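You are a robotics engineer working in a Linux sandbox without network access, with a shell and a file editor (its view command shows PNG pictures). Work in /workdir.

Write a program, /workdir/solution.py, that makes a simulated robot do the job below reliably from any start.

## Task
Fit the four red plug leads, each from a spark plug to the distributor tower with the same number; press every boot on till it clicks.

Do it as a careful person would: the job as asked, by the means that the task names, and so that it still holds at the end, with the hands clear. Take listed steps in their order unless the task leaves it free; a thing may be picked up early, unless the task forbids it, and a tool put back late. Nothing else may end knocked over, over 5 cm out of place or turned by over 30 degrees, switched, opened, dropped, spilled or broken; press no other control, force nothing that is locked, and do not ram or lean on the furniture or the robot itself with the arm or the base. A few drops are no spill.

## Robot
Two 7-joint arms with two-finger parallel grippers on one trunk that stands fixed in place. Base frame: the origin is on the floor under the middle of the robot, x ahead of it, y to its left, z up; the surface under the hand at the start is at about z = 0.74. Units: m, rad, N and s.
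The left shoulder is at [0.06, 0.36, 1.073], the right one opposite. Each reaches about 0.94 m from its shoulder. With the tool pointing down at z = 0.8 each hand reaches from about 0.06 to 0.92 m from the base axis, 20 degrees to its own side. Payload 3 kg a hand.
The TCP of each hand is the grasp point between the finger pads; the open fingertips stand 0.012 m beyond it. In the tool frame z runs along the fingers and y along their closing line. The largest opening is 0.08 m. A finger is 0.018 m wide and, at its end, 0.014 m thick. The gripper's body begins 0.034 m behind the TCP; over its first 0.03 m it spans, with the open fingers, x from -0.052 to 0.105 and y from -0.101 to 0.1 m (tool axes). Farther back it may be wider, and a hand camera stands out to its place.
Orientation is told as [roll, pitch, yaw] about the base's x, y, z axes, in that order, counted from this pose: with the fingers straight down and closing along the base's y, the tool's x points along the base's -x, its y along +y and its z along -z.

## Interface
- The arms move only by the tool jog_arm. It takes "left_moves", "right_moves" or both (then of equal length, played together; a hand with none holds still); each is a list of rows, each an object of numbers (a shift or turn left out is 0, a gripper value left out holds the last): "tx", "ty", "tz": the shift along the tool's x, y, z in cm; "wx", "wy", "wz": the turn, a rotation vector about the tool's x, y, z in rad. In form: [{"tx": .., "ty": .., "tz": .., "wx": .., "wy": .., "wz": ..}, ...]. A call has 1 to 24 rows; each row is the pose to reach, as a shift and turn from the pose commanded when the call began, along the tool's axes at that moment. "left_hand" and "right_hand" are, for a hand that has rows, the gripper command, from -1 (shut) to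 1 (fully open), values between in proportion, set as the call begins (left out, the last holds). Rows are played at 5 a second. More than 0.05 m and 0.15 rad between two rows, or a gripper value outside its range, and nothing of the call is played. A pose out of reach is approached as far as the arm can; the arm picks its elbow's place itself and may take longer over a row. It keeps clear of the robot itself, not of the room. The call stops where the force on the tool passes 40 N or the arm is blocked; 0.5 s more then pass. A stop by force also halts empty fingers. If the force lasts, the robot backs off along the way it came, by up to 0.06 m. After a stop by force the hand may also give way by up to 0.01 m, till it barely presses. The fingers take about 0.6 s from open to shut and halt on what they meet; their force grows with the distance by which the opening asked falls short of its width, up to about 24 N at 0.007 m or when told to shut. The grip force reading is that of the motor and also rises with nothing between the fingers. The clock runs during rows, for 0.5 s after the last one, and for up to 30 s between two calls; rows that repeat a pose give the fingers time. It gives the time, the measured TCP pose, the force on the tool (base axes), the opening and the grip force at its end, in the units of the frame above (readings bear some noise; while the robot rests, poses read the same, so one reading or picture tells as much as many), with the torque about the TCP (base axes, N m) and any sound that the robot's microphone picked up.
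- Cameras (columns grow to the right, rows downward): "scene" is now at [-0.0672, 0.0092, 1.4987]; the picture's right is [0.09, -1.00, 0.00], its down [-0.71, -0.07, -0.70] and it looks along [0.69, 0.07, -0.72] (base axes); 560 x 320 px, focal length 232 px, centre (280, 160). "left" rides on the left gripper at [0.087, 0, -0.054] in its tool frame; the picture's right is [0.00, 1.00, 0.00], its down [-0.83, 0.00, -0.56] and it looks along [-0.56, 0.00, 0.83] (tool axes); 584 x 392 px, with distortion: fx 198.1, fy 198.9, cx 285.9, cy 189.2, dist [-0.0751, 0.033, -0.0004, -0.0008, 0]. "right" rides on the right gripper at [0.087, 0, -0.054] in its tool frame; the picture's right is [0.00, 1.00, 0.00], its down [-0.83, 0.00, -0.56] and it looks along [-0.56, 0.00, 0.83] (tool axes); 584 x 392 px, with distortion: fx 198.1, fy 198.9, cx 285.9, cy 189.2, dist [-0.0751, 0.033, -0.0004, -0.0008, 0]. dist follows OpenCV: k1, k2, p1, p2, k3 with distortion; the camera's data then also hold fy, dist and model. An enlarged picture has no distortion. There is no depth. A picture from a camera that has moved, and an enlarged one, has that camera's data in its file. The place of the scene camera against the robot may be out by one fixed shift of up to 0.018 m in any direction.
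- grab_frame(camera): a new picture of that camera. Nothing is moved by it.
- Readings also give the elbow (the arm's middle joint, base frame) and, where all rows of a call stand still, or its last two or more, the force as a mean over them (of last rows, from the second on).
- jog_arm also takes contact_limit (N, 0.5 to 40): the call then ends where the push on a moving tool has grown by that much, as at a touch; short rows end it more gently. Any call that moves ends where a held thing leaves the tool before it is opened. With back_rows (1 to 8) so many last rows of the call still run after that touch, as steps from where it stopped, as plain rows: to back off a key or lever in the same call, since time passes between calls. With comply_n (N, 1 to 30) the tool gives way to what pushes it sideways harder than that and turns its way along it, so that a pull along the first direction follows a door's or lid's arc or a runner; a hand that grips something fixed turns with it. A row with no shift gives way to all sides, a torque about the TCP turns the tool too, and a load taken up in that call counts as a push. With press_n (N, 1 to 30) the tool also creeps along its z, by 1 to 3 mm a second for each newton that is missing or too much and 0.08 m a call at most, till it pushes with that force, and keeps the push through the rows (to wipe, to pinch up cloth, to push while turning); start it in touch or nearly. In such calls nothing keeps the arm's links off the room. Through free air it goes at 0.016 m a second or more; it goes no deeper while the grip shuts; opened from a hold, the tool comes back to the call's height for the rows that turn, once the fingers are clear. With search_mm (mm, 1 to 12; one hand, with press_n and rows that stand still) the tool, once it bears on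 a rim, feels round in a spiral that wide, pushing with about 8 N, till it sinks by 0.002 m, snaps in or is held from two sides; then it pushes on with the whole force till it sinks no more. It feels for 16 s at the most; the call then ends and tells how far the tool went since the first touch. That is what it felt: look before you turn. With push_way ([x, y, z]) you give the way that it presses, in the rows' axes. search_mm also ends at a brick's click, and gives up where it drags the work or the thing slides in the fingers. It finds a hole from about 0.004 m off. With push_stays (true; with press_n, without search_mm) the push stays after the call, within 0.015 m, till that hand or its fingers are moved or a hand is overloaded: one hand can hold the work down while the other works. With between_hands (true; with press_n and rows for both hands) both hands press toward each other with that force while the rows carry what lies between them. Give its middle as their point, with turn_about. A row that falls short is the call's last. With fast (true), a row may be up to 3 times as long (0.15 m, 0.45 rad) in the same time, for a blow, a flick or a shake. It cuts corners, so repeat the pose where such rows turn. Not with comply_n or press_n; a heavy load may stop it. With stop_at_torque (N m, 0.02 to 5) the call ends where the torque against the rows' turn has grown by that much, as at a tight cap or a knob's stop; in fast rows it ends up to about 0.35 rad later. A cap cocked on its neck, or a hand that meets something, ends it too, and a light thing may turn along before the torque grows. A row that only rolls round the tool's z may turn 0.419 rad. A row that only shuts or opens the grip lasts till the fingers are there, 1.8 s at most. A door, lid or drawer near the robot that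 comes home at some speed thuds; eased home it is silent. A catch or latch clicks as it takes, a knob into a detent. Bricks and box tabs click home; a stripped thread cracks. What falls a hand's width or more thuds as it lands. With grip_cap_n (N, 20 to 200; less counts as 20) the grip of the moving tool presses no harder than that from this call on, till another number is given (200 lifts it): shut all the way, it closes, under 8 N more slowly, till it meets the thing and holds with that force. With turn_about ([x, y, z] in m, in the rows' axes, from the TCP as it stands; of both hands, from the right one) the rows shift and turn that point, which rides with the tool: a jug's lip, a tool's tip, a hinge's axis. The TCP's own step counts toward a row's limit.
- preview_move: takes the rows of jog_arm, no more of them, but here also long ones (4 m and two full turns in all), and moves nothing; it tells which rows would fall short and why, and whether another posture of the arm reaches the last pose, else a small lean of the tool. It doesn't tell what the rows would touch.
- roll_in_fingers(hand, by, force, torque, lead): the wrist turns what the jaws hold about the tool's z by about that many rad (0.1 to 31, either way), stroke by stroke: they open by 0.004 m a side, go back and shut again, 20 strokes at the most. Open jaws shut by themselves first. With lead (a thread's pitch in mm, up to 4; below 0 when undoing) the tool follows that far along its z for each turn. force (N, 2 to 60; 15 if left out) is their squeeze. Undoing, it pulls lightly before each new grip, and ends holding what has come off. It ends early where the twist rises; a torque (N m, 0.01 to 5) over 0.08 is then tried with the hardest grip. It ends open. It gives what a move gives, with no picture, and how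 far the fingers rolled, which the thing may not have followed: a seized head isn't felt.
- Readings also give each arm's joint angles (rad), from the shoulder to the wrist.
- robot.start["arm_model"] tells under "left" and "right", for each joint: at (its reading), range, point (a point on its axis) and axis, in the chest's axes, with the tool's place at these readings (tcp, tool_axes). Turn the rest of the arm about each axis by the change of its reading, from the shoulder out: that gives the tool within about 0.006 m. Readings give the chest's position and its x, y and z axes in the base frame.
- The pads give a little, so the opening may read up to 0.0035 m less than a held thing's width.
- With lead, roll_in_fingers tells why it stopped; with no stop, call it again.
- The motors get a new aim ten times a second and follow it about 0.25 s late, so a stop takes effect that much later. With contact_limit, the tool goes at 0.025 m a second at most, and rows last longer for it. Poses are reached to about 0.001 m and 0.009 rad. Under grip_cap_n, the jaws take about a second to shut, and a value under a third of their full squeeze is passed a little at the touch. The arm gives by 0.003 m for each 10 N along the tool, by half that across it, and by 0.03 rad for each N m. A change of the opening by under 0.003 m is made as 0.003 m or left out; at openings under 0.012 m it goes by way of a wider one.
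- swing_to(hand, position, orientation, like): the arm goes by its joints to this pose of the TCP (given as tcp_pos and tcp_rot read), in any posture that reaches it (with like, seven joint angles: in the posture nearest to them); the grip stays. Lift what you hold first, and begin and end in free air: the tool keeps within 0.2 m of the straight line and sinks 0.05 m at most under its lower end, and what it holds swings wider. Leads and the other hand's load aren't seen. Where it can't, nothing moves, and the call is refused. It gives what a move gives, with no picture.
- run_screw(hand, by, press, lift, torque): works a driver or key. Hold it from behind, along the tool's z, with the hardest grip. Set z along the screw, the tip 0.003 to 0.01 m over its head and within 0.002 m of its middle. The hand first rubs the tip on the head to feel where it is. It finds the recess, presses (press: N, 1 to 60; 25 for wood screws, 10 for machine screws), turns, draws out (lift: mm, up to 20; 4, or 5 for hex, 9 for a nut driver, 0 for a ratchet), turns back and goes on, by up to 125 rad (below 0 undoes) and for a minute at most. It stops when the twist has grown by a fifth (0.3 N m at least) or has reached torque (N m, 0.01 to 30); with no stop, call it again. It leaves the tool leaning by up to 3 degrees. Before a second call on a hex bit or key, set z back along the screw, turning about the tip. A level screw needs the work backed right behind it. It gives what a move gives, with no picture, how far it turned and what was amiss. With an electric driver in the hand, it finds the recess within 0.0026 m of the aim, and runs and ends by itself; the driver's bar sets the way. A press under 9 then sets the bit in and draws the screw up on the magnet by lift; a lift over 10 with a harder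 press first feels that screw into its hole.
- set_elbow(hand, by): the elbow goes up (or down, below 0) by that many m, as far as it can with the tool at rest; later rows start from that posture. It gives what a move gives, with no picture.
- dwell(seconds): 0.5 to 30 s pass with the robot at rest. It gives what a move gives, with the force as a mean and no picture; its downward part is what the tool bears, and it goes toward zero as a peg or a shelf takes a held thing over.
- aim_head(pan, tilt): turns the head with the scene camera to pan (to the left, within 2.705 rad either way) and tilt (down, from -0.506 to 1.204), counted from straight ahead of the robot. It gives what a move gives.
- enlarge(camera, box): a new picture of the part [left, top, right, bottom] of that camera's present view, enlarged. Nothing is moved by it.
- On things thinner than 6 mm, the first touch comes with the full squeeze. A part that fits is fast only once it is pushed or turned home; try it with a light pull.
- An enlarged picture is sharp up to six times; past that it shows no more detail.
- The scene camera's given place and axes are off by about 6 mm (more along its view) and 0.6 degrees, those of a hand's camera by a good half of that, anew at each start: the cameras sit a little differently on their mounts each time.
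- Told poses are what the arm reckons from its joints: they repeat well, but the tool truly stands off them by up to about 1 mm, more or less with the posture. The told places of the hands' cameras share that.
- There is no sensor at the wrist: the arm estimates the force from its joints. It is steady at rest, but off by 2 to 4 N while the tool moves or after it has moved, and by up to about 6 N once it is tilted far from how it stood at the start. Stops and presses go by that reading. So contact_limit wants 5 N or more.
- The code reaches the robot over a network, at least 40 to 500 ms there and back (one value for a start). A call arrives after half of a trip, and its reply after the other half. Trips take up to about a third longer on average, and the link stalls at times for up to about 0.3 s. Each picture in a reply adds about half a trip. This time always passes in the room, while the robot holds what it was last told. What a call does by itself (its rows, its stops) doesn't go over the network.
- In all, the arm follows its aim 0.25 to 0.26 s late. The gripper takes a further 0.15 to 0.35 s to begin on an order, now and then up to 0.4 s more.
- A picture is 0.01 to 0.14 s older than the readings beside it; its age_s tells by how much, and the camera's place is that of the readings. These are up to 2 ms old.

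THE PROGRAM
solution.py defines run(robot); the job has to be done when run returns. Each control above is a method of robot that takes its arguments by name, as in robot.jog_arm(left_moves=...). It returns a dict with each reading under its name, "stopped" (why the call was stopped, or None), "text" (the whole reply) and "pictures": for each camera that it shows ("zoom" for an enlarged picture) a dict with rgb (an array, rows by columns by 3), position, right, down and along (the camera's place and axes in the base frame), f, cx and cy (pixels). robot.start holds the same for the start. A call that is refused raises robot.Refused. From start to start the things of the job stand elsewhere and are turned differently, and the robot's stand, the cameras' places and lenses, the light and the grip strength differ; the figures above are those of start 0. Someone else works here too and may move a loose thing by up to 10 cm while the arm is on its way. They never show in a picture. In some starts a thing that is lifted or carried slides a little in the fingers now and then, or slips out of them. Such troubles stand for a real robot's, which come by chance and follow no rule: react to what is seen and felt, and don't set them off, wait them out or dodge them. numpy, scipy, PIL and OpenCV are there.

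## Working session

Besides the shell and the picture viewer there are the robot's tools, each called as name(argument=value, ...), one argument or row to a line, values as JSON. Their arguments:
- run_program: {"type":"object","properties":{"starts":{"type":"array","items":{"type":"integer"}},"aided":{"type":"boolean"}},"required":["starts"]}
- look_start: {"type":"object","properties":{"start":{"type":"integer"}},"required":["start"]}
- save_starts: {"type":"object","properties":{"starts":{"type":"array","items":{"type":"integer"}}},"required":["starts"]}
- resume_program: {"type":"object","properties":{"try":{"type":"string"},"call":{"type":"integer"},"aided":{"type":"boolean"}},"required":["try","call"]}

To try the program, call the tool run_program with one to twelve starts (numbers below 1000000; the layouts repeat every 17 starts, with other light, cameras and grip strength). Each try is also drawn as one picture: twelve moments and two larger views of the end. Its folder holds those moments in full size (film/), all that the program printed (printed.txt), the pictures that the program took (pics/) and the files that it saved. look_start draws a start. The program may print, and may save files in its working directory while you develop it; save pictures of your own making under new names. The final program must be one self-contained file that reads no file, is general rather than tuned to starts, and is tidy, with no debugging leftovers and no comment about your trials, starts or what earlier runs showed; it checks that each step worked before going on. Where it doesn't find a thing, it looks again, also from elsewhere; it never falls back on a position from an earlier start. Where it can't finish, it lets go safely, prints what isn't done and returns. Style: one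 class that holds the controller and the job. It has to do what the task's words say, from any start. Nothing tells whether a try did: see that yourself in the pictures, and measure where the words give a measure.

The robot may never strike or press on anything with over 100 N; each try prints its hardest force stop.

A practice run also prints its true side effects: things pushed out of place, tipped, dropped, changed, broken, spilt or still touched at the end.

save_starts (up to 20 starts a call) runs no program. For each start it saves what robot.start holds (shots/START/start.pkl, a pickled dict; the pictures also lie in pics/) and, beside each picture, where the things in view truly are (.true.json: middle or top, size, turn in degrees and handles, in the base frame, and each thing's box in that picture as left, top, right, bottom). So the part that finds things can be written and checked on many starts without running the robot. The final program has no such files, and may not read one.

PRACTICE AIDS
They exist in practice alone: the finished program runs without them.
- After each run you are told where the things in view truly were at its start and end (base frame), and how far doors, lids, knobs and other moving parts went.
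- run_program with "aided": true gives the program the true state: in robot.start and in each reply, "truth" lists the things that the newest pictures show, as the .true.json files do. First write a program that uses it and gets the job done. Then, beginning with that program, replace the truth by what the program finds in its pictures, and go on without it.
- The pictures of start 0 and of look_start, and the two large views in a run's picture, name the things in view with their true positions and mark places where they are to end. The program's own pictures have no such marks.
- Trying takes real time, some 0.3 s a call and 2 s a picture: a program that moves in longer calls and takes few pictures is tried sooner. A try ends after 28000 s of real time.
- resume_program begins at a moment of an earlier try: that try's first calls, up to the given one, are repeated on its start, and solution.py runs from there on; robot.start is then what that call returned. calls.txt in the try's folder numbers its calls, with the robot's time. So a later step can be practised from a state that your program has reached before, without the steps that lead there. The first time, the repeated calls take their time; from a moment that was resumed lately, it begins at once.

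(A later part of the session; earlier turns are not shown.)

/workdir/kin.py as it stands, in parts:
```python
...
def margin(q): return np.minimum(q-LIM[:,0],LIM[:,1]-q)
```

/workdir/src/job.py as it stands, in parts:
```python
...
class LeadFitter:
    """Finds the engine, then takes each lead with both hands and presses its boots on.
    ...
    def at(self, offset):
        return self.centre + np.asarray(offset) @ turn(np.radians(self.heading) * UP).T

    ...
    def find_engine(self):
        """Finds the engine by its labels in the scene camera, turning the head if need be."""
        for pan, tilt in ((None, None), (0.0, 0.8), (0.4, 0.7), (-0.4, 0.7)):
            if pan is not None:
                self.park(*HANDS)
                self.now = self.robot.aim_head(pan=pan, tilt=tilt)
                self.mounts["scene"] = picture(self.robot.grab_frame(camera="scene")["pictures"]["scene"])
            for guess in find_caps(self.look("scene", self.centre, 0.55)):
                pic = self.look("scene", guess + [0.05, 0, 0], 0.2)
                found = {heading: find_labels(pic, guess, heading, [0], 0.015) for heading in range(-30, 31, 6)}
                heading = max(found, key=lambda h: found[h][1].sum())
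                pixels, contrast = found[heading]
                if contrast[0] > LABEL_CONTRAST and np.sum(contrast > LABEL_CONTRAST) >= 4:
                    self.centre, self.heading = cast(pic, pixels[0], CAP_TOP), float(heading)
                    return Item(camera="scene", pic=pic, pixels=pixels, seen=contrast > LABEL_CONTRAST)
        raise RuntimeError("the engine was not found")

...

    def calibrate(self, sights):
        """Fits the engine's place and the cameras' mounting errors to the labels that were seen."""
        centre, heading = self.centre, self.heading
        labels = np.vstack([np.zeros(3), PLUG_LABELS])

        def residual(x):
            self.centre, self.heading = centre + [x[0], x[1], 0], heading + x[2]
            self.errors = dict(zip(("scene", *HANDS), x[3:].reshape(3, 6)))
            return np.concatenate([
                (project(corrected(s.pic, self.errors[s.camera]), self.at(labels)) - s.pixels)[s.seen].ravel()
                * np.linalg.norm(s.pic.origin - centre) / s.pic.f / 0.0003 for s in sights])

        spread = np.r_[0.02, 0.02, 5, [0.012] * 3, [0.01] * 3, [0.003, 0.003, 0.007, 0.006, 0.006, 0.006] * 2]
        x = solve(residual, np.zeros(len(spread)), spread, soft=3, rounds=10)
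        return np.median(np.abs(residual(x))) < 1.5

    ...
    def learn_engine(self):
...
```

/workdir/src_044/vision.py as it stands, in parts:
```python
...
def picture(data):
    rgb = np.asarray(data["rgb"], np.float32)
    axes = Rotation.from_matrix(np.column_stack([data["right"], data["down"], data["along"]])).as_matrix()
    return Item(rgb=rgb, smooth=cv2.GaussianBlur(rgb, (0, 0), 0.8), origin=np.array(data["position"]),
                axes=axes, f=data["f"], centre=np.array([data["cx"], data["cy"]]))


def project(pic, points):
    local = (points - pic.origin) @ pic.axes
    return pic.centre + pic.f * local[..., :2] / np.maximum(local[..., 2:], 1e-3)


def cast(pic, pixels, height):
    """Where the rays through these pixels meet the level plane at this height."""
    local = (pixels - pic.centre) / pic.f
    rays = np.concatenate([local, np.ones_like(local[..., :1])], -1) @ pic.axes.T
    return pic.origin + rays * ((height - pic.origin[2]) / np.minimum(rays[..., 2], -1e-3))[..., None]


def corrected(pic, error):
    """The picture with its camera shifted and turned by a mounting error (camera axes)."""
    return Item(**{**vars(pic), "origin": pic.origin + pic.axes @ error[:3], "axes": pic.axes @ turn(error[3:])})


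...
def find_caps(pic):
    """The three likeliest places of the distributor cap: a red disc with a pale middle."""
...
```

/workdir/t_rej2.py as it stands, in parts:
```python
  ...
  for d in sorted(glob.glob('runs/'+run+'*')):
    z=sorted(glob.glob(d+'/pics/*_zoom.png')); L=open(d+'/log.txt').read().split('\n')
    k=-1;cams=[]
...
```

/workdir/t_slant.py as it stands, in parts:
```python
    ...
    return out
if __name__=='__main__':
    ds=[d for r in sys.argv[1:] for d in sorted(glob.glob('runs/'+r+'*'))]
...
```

View /workdir/v/s192a.png

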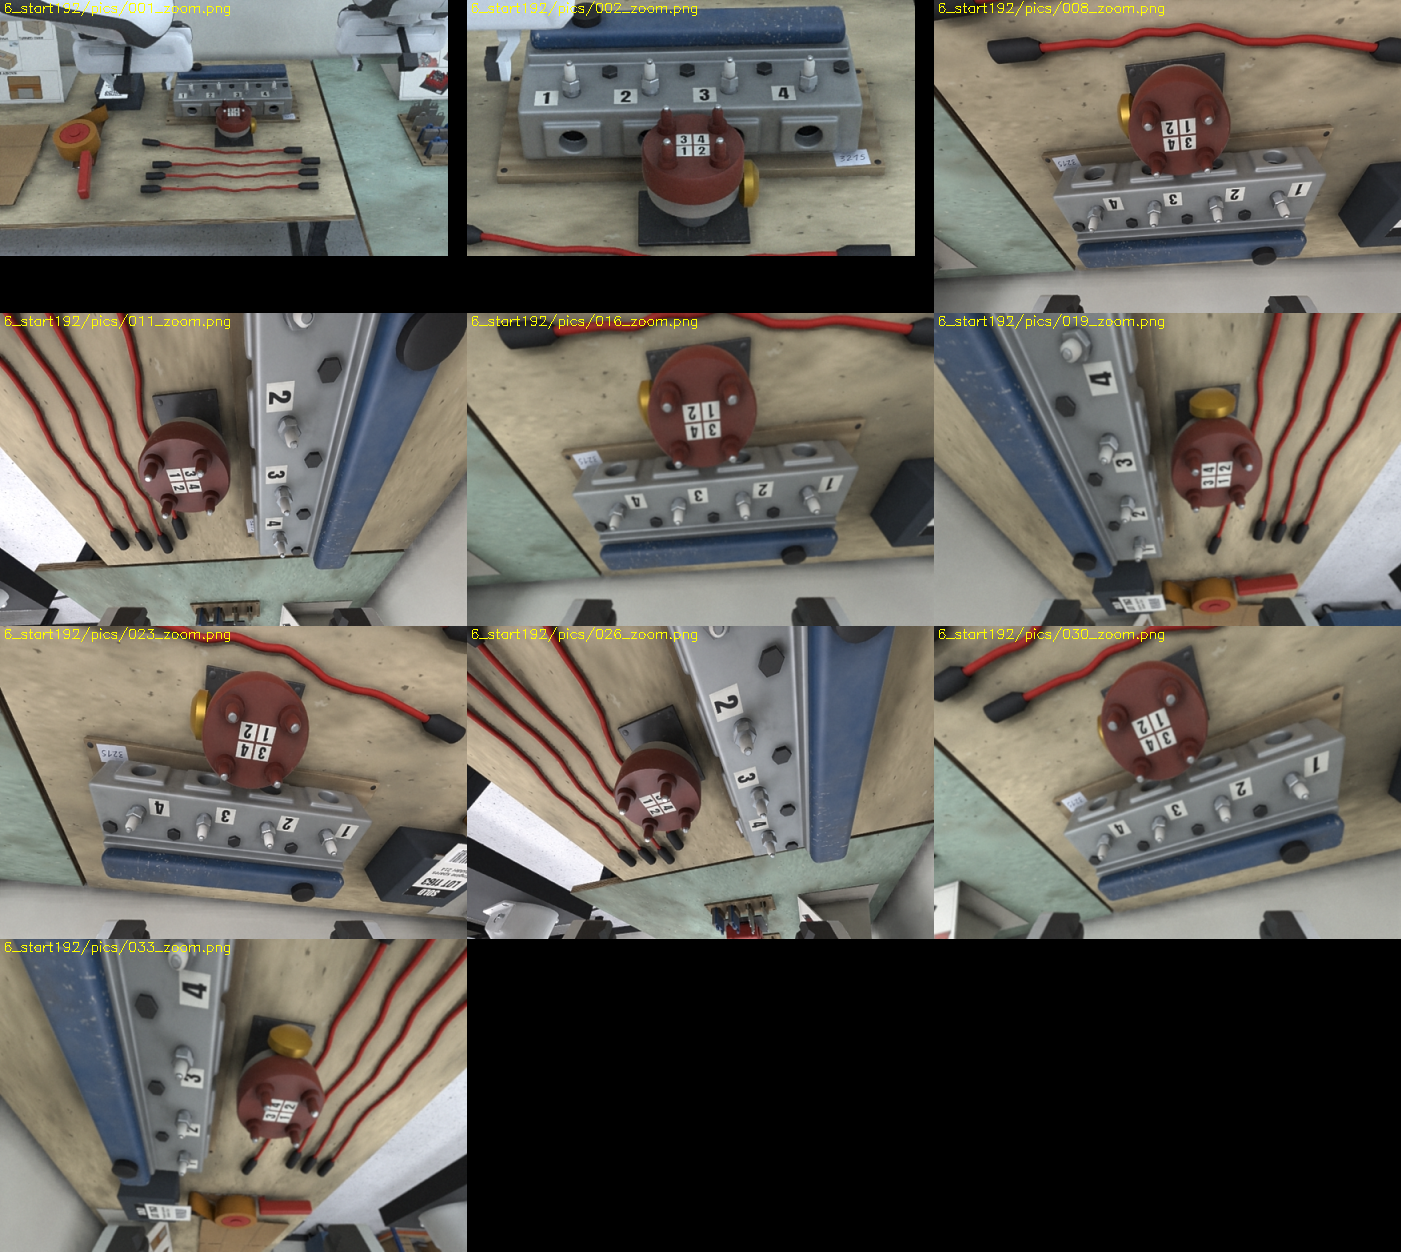

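```bash
cd /workdir && cat > t_learn.py <<'E'
"""offline replay of learn_engine on saved pictures"""
import sys, glob, json, types, numpy as np
from PIL import Image
np.set_printoptions(precision=3,suppress=True,linewidth=200)
def module(src=None):
    S=types.ModuleType('S')
    exec(open(src).read() if src else ''.join(open(f'/workdir/src/{n}.py').read() for n in ('head','vision','job')),vars(S)); return S
def load(S,f):
    D=json.load(open(f[:-4]+'.json')); D['rgb']=np.array(Image.open(f).convert('RGB')); return S.picture(D)
def replay(S,d,verbose=True):
    z=iter(sorted(glob.glob(d+'/pics/*_zoom.png')))
    j=S.LeadFitter.__new__(S.LeadFitter)
    j.errors={c:np.zeros(6) for c in ('scene','left','right')}; j.centre,j.heading=np.array([.65,0,S.CAP_TOP]),0.; j.pairs={}
    j.park=j.move=lambda *a,**k:None
    j.look=lambda cam,t,h:S.corrected(load(S,next(z)),j.errors[cam])
    fl,cal,rn=S.find_labels,j.calibrate,j.read_numbers
    def find_labels(pic,guess,heading,heights,reach):
        r=fl(pic,guess,heading,heights,reach)
        if verbose and (len(heights)>1 or abs(heading)<13): print('  labels h',round(heading,1),r[1],round(r[1].sum(),2),S.cast(pic,r[0][0],S.CAP_TOP))
        return r
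    def calibrate(s):
        r=cal(s)
        if verbose:
            print('calibrate',r,j.centre,round(j.heading,2)); print('  ',*[e*1000 for e in j.errors.values()])
            for q in s: print('    ',q.camera,q.seen*1,np.linalg.norm(S.project(S.corrected(q.pic,j.errors[q.camera]),j.at(np.vstack([np.zeros(3),S.PLUG_LABELS])))-q.pixels,axis=1)*np.linalg.norm(q.pic.origin-j.centre)/q.pic.f*1000)
        return r
    def read(s):
        r=rn(s)
        if verbose: print('read',r,j.pairs)
        return r
    S.find_labels,j.calibrate,j.read_numbers=find_labels,calibrate,read
    try:
        for _ in range(2):
            try: j.learn_engine(); break
            except RuntimeError as e: print('setback',e)
    finally: S.find_labels=fl
    return j
if __name__=='__main__': replay(module(sys.argv[2] if len(sys.argv)>2 else None),sys.argv[1])
E
python3 t_learn.py runs/046_start192
```

```text
  labels h -12 [0.144 0.105 0.106 0.124 0.08 ] 0.56 [ 0.695 -0.026  0.834]
  labels h -6 [0.182 0.22  0.198 0.129 0.065] 0.79 [ 0.692 -0.026  0.833]
  labels h 0 [0.247 0.122 0.112 0.126 0.102] 0.71 [ 0.693 -0.027  0.833]
  labels h 6 [0.174 0.057 0.084 0.12  0.134] 0.57 [ 0.693 -0.028  0.834]
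  labels h 12 [0.139 0.025 0.053 0.079 0.093] 0.39 [ 0.695 -0.028  0.834]
  labels h -6.0 [0.383 0.063 0.112 0.175 0.135] 0.87 [ 0.713 -0.017  0.834]
  labels h -6.0 [0.305 0.    0.107 0.126 0.13 ] 0.67 [ 0.714 -0.022  0.834]
  labels h -6.0 [0.322 0.058 0.071 0.123 0.104] 0.68 [ 0.71  -0.019  0.834]
  labels h -6.0 [0.306 0.048 0.091 0.106 0.121] 0.67 [ 0.711 -0.023  0.834]
  labels h -6.0 [0.385 0.07  0.127 0.158 0.144] 0.88 [ 0.712 -0.016  0.834]
  labels h -6.0 [0.275 0.    0.092 0.116 0.106] 0.59 [ 0.714 -0.023  0.834]
  labels h -6.0 [0.33  0.067 0.086 0.121 0.091] 0.69 [ 0.711 -0.018  0.834]
  labels h -6.0 [0.268 0.032 0.074 0.117 0.   ] 0.49 [ 0.711 -0.023  0.834]
  labels h -6.0 [0.36  0.054 0.117 0.168 0.129] 0.83 [ 0.714 -0.017  0.834]
  labels h -6.0 [0.331 0.    0.125 0.143 0.128] 0.73 [ 0.715 -0.021  0.834]
  labels h -6.0 [0.329 0.044 0.073 0.107 0.101] 0.65 [ 0.71  -0.019  0.834]
  labels h -6.0 [0.305 0.041 0.076 0.099 0.122] 0.64 [ 0.71  -0.022  0.834]
setback the labels on the engine could not be read
  labels h -12 [0.201 0.043 0.1   0.126 0.081] 0.55 [ 0.707 -0.026  0.834]
  labels h -6 [0.306 0.131 0.222 0.24  0.228] 1.13 [ 0.708 -0.027  0.834]
  labels h 0 [0.457 0.267 0.289 0.306 0.32 ] 1.64 [ 0.708 -0.027  0.834]
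  labels h 6 [0.275 0.132 0.154 0.197 0.189] 0.95 [ 0.709 -0.027  0.834]
  labels h 12 [0.197 0.064 0.068 0.094 0.069] 0.49 [ 0.707 -0.029  0.834]
  labels h 0.0 [0.847 0.248 0.279 0.27  0.25 ] 1.89 [ 0.713 -0.017  0.834]
  labels h 0.0 [0.639 0.    0.194 0.194 0.168] 1.19 [ 0.714 -0.021  0.834]
  labels h 0.0 [0.609 0.144 0.173 0.173 0.18 ] 1.28 [ 0.71  -0.019  0.834]
  labels h 0.0 [0.467 0.099 0.121 0.134 0.171] 0.99 [ 0.711 -0.023  0.834]
calibrate True [ 0.712 -0.02   0.834] 0.07
   [-1.92  -0.291  0.765  1.68  -5.456  0.565] [-2.894 -0.425  0.708  4.873 -0.127 -2.334] [-1.983  2.445 -2.486 -1.051  0.718  6.813]
     scene [1 1 1 1 1] [0.044 0.023 0.023 0.01  0.021]
     left [1 1 1 1 1] [0.168 0.124 0.017 0.066 0.079]
     left [1 0 1 1 1] [ 0.151 62.669  0.195  0.033  0.187]
     right [1 1 1 1 1] [0.183 9.673 0.066 0.135 0.342]
     right [1 0 1 1 1] [0.291 0.198 0.348 0.132 0.291]
read True {3: (2, 4), 4: (3, 5), 2: (1, 7), 1: (0, 6)}
```

```bash
cd /workdir && cat > t_margin.py <<'E'
import sys, glob, re, time, pickle, numpy as np
from multiprocessing import Pool
from t_learn import module, load
import cv2; cv2.setNumThreads(1)
S=module()
def one(d):
    z=sorted(glob.glob(d+'/pics/*_zoom.png'))
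    a,b=load(S,z[0]),load(S,z[1])
    guess=S.find_caps(a)[0]; out={'d':d}
    for reach in (0.015,0.035):
        t=time.process_time()
        f={h:S.find_labels(b,guess,h,[0],reach) for h in range(-30,31,6)}
        h=max(f,key=lambda h:f[h][1].sum()); s=sorted(v[1].sum() for v in f.values())
        out[reach]=(h,S.cast(b,f[h][0][0],S.CAP_TOP),f[h][1],s[-1]/s[-2],time.process_time()-t)
    out['guess']=guess; c=out[0.035][1]; out['hand']=[]
    for f in z[2:6]:
        p=load(S,f); px,con=S.find_labels(p,c,0.,np.arange(-0.016,0.017,0.004),0.06); out['hand'].append(con)
    return out
if __name__=='__main__':
    seen={}
    for d in sorted(glob.glob('runs/0[2-4]*_start*')):
        z=sorted(glob.glob(d+'/pics/*_zoom.png'))
        if len(z)>20 and z[0].endswith('001_zoom.png') and z[1].endswith('002_zoom.png') and int(d[5:8])>=29: seen[int(d.split('start')[1].split('_')[0])]=d
    print(len(seen))
    with Pool(4) as p: R=p.map(one,list(seen.values()))
    pickle.dump(R,open('/tmp/margin.pkl','wb'))
    e=np.array([r['guess']-r[0.035][1] for r in R])[:,:2]*1000
    print('guess error mm: x',np.percentile(e[:,0],[0,5,25,50,75,95,100]),'y',np.percentile(e[:,1],[0,5,50,95,100]))
    for k in (0.015,0.035):
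        print(k,'headings',np.unique([r[k][0] for r in R],return_counts=True),'ratio',np.percentile([r[k][3] for r in R],[0,5,50]),'cap',np.percentile([r[k][2][0] for r in R],[0,5,50]),'3rd plug',np.percentile([np.sort(r[k][2][1:])[1] for r in R],[0,5,50]),'t',np.mean([r[k][4] for r in R]))
    H=np.array([r['hand'] for r in R])
    print('hand cap',np.percentile(H[:,:,0],[0,5,50],axis=0))
    print('hand 2nd best plug',np.percentile(np.sort(H[:,:,1:],-1)[:,:,-2],[0,5,25,50],axis=0))
    print('hand worst plug',np.percentile(np.sort(H[:,:,1:],-1)[:,:,0],[0,5,25,50],axis=0))
    for r,q in zip(R,e):
        if abs(q).max()>12: print(r['d'],q,r[0.015][0],r[0.015][2],r[0.035][2])
E
nproc; OMP_NUM_THREADS=1 timeout 560 python3 t_margin.py
```

```text
2
79
guess error mm: x [-26.552  -2.287  -1.678  -1.026  -0.587   0.087   0.495] y [-2.753 -2.205 -0.743  0.931  1.493]
0.015 headings (array([-6,  0]), array([ 1, 78])) ratio [1.121 1.33  1.512] cap [0.182 0.286 0.405] 3rd plug [0.129 0.208 0.27 ] t 0.38761280084810146
0.035 headings (array([0]), array([79])) ratio [1.272 1.333 1.523] cap [0.25  0.29  0.406] 3rd plug [0.201 0.21  0.27 ] t 0.3699706952658227
hand cap [[0.513 0.384 0.562 0.425]
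 [0.661 0.451 0.611 0.47 ]
 [0.789 0.591 0.791 0.634]]
hand 2nd best plug [[0.173 0.102 0.17  0.116]
 [0.201 0.119 0.177 0.129]
 [0.227 0.146 0.22  0.151]
 [0.247 0.175 0.25  0.174]]
hand worst plug [[0.143 0.    0.139 0.   ]
 [0.173 0.    0.153 0.073]
 [0.196 0.    0.179 0.121]
 [0.221 0.    0.21  0.142]]
runs/046_start192 [-26.552   1.116] -6 [0.182 0.22  0.198 0.129 0.065] [0.443 0.275 0.281 0.254 0.268]
```

```bash
cd /workdir && sed -i 's/find_labels(pic, guess, heading, \[0\], 0.015)/find_labels(pic, guess, heading, [0], 0.035)/' src/job.py && python3 build.py final && diff runs/046_start192/solution.py solution.py; python3 t_learn.py runs/046_start192 solution.py 2>&1 | sed -n 1,18p; cp -r src src_047
```

```text
637c637
<                 found = {heading: find_labels(pic, guess, heading, [0], 0.015) for heading in range(-30, 31, 6)}
---
>                 found = {heading: find_labels(pic, guess, heading, [0], 0.035) for heading in range(-30, 31, 6)}
  labels h -12 [0.196 0.045 0.068 0.125 0.077] 0.51 [ 0.71  -0.029  0.834]
  labels h -6 [0.276 0.13  0.212 0.182 0.17 ] 0.97 [ 0.709 -0.027  0.834]
  labels h 0 [0.443 0.275 0.281 0.254 0.268] 1.52 [ 0.709 -0.027  0.834]
  labels h 6 [0.269 0.127 0.145 0.169 0.175] 0.89 [ 0.708 -0.027  0.834]
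  labels h 12 [0.19  0.046 0.073 0.079 0.064] 0.45 [ 0.707 -0.029  0.834]
  labels h 0.0 [0.813 0.258 0.285 0.276 0.26 ] 1.89 [ 0.713 -0.017  0.834]
  labels h 0.0 [0.583 0.    0.2   0.177 0.172] 1.13 [ 0.714 -0.022  0.834]
  labels h 0.0 [0.605 0.15  0.171 0.181 0.177] 1.28 [ 0.71  -0.019  0.834]
  labels h 0.0 [0.492 0.1   0.108 0.13  0.179] 1.01 [ 0.711 -0.023  0.834]
calibrate True [ 0.711 -0.02   0.834] 0.09
   [-0.798  0.357  0.828  2.069 -6.28   1.072] [-3.078 -0.558  0.606  3.85  -0.025 -2.539] [-2.284  2.674 -2.876  0.125  1.18   9.384]
     scene [1 1 1 1 1] [0.065 0.016 0.04  0.032 0.027]
     left [1 1 1 1 1] [0.211 0.156 0.099 0.078 0.123]
     left [1 0 1 1 1] [ 0.185 51.934  0.114  0.076  0.096]
     right [1 1 1 1 1] [ 0.137 10.558  0.192  0.218  0.313]
     right [1 0 0 1 1] [0.075 0.453 0.382 0.244 0.241]
read True {3: (2, 4), 4: (3, 5), 2: (1, 7), 1: (0, 6)}
```

run_program(
  starts=[192],
  aided=false,
)

```text
start 192: the program ran to its end; ended at 399 s after 198 calls; force stops 0; side effects: none; picture: runs/047_start192/film.png
truly, at the start (base frame, m): plug lead middle [0.533, -0.005, 0.745]; lead boot middle [0.534, 0.182, 0.749], turned 0.0 degrees; lead boot middle [0.531, -0.192, 0.749], turned 179.0 degrees; plug lead middle [0.574, -0.012, 0.745]; lead boot middle [0.574, 0.175, 0.749], turned 0.0 degrees; lead boot middle [0.574, -0.199, 0.749], turned 179.0 degrees; plug lead middle [0.611, -0.024, 0.745]; lead boot middle [0.611, 0.163, 0.749], turned 0.0 degrees; lead boot middle [0.611, -0.211, 0.749], turned 179.0 degrees; plug lead middle [0.662, 0.015, 0.745]; lead boot middle [0.69, 0.2, 0.749], turned -12.0 degrees; lead boot middle [0.65, -0.172, 0.749], turned 178.0 degrees; caliper pad middle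 [0.617, -0.545, 0.78], turned -90.0 degrees; caliper pad middle [0.665, -0.545, 0.78], turned -90.0 degrees; pad shim middle [0.715, -0.545, 0.786], turned -90.0 degrees; red tape gun middle [0.652, 0.374, 0.769], turned 10.0 degrees
truly, at the end (base frame, m): plug lead middle [0.774, -0.031, 0.959]; lead boot middle [0.734, 0.003, 0.863], turned -73.0 degrees; lead boot middle [0.813, -0.058, 0.857], turned -104.0 degrees; plug lead middle [0.753, -0.01, 0.957]; lead boot middle [0.813, 0.018, 0.856], turned -67.0 degrees; lead boot middle [0.688, -0.043, 0.863], turned -114.0 degrees; plug lead middle [0.757, 0.047, 0.955]; lead boot middle [0.813, 0.094, 0.856], turned -68.0 degrees; lead boot middle [0.688, 0.003, 0.863], turned 156.0 degrees; plug lead middle [0.776, -0.085, 0.958]; lead boot middle [0.734, -0.043, 0.864], turned 23.0 degrees; lead boot middle [0.813, -0.134, 0.856], turned -120.0 degrees; red tape gun middle [0.652, 0.374, 0.769], turned 10.0 degrees; sold label middle [0.858, 0.31, 0.815], turned -90.0 degrees; caliper pad middle [0.665, -0.545, 0.78], turned -90.0 degrees; caliper pad middle [0.617, -0.545, 0.78], turned -90.0 degrees
truly, parts that move: shipping carton right wall turns from 90 (shut) to 0 (open) degrees: 2 at the start, 2 to 2 on the way, 2 at the end; shipping carton right bottom flap turns from 90 (shut) to 0 (open) degrees: -0 at the start, -0 to -0 on the way, -0 at the end; shipping carton right top flap turns from 90 (shut) to 0 (open) degrees: -0 at the start, -0 to -0 on the way, -0 at the end
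All four leads are fitted.
```

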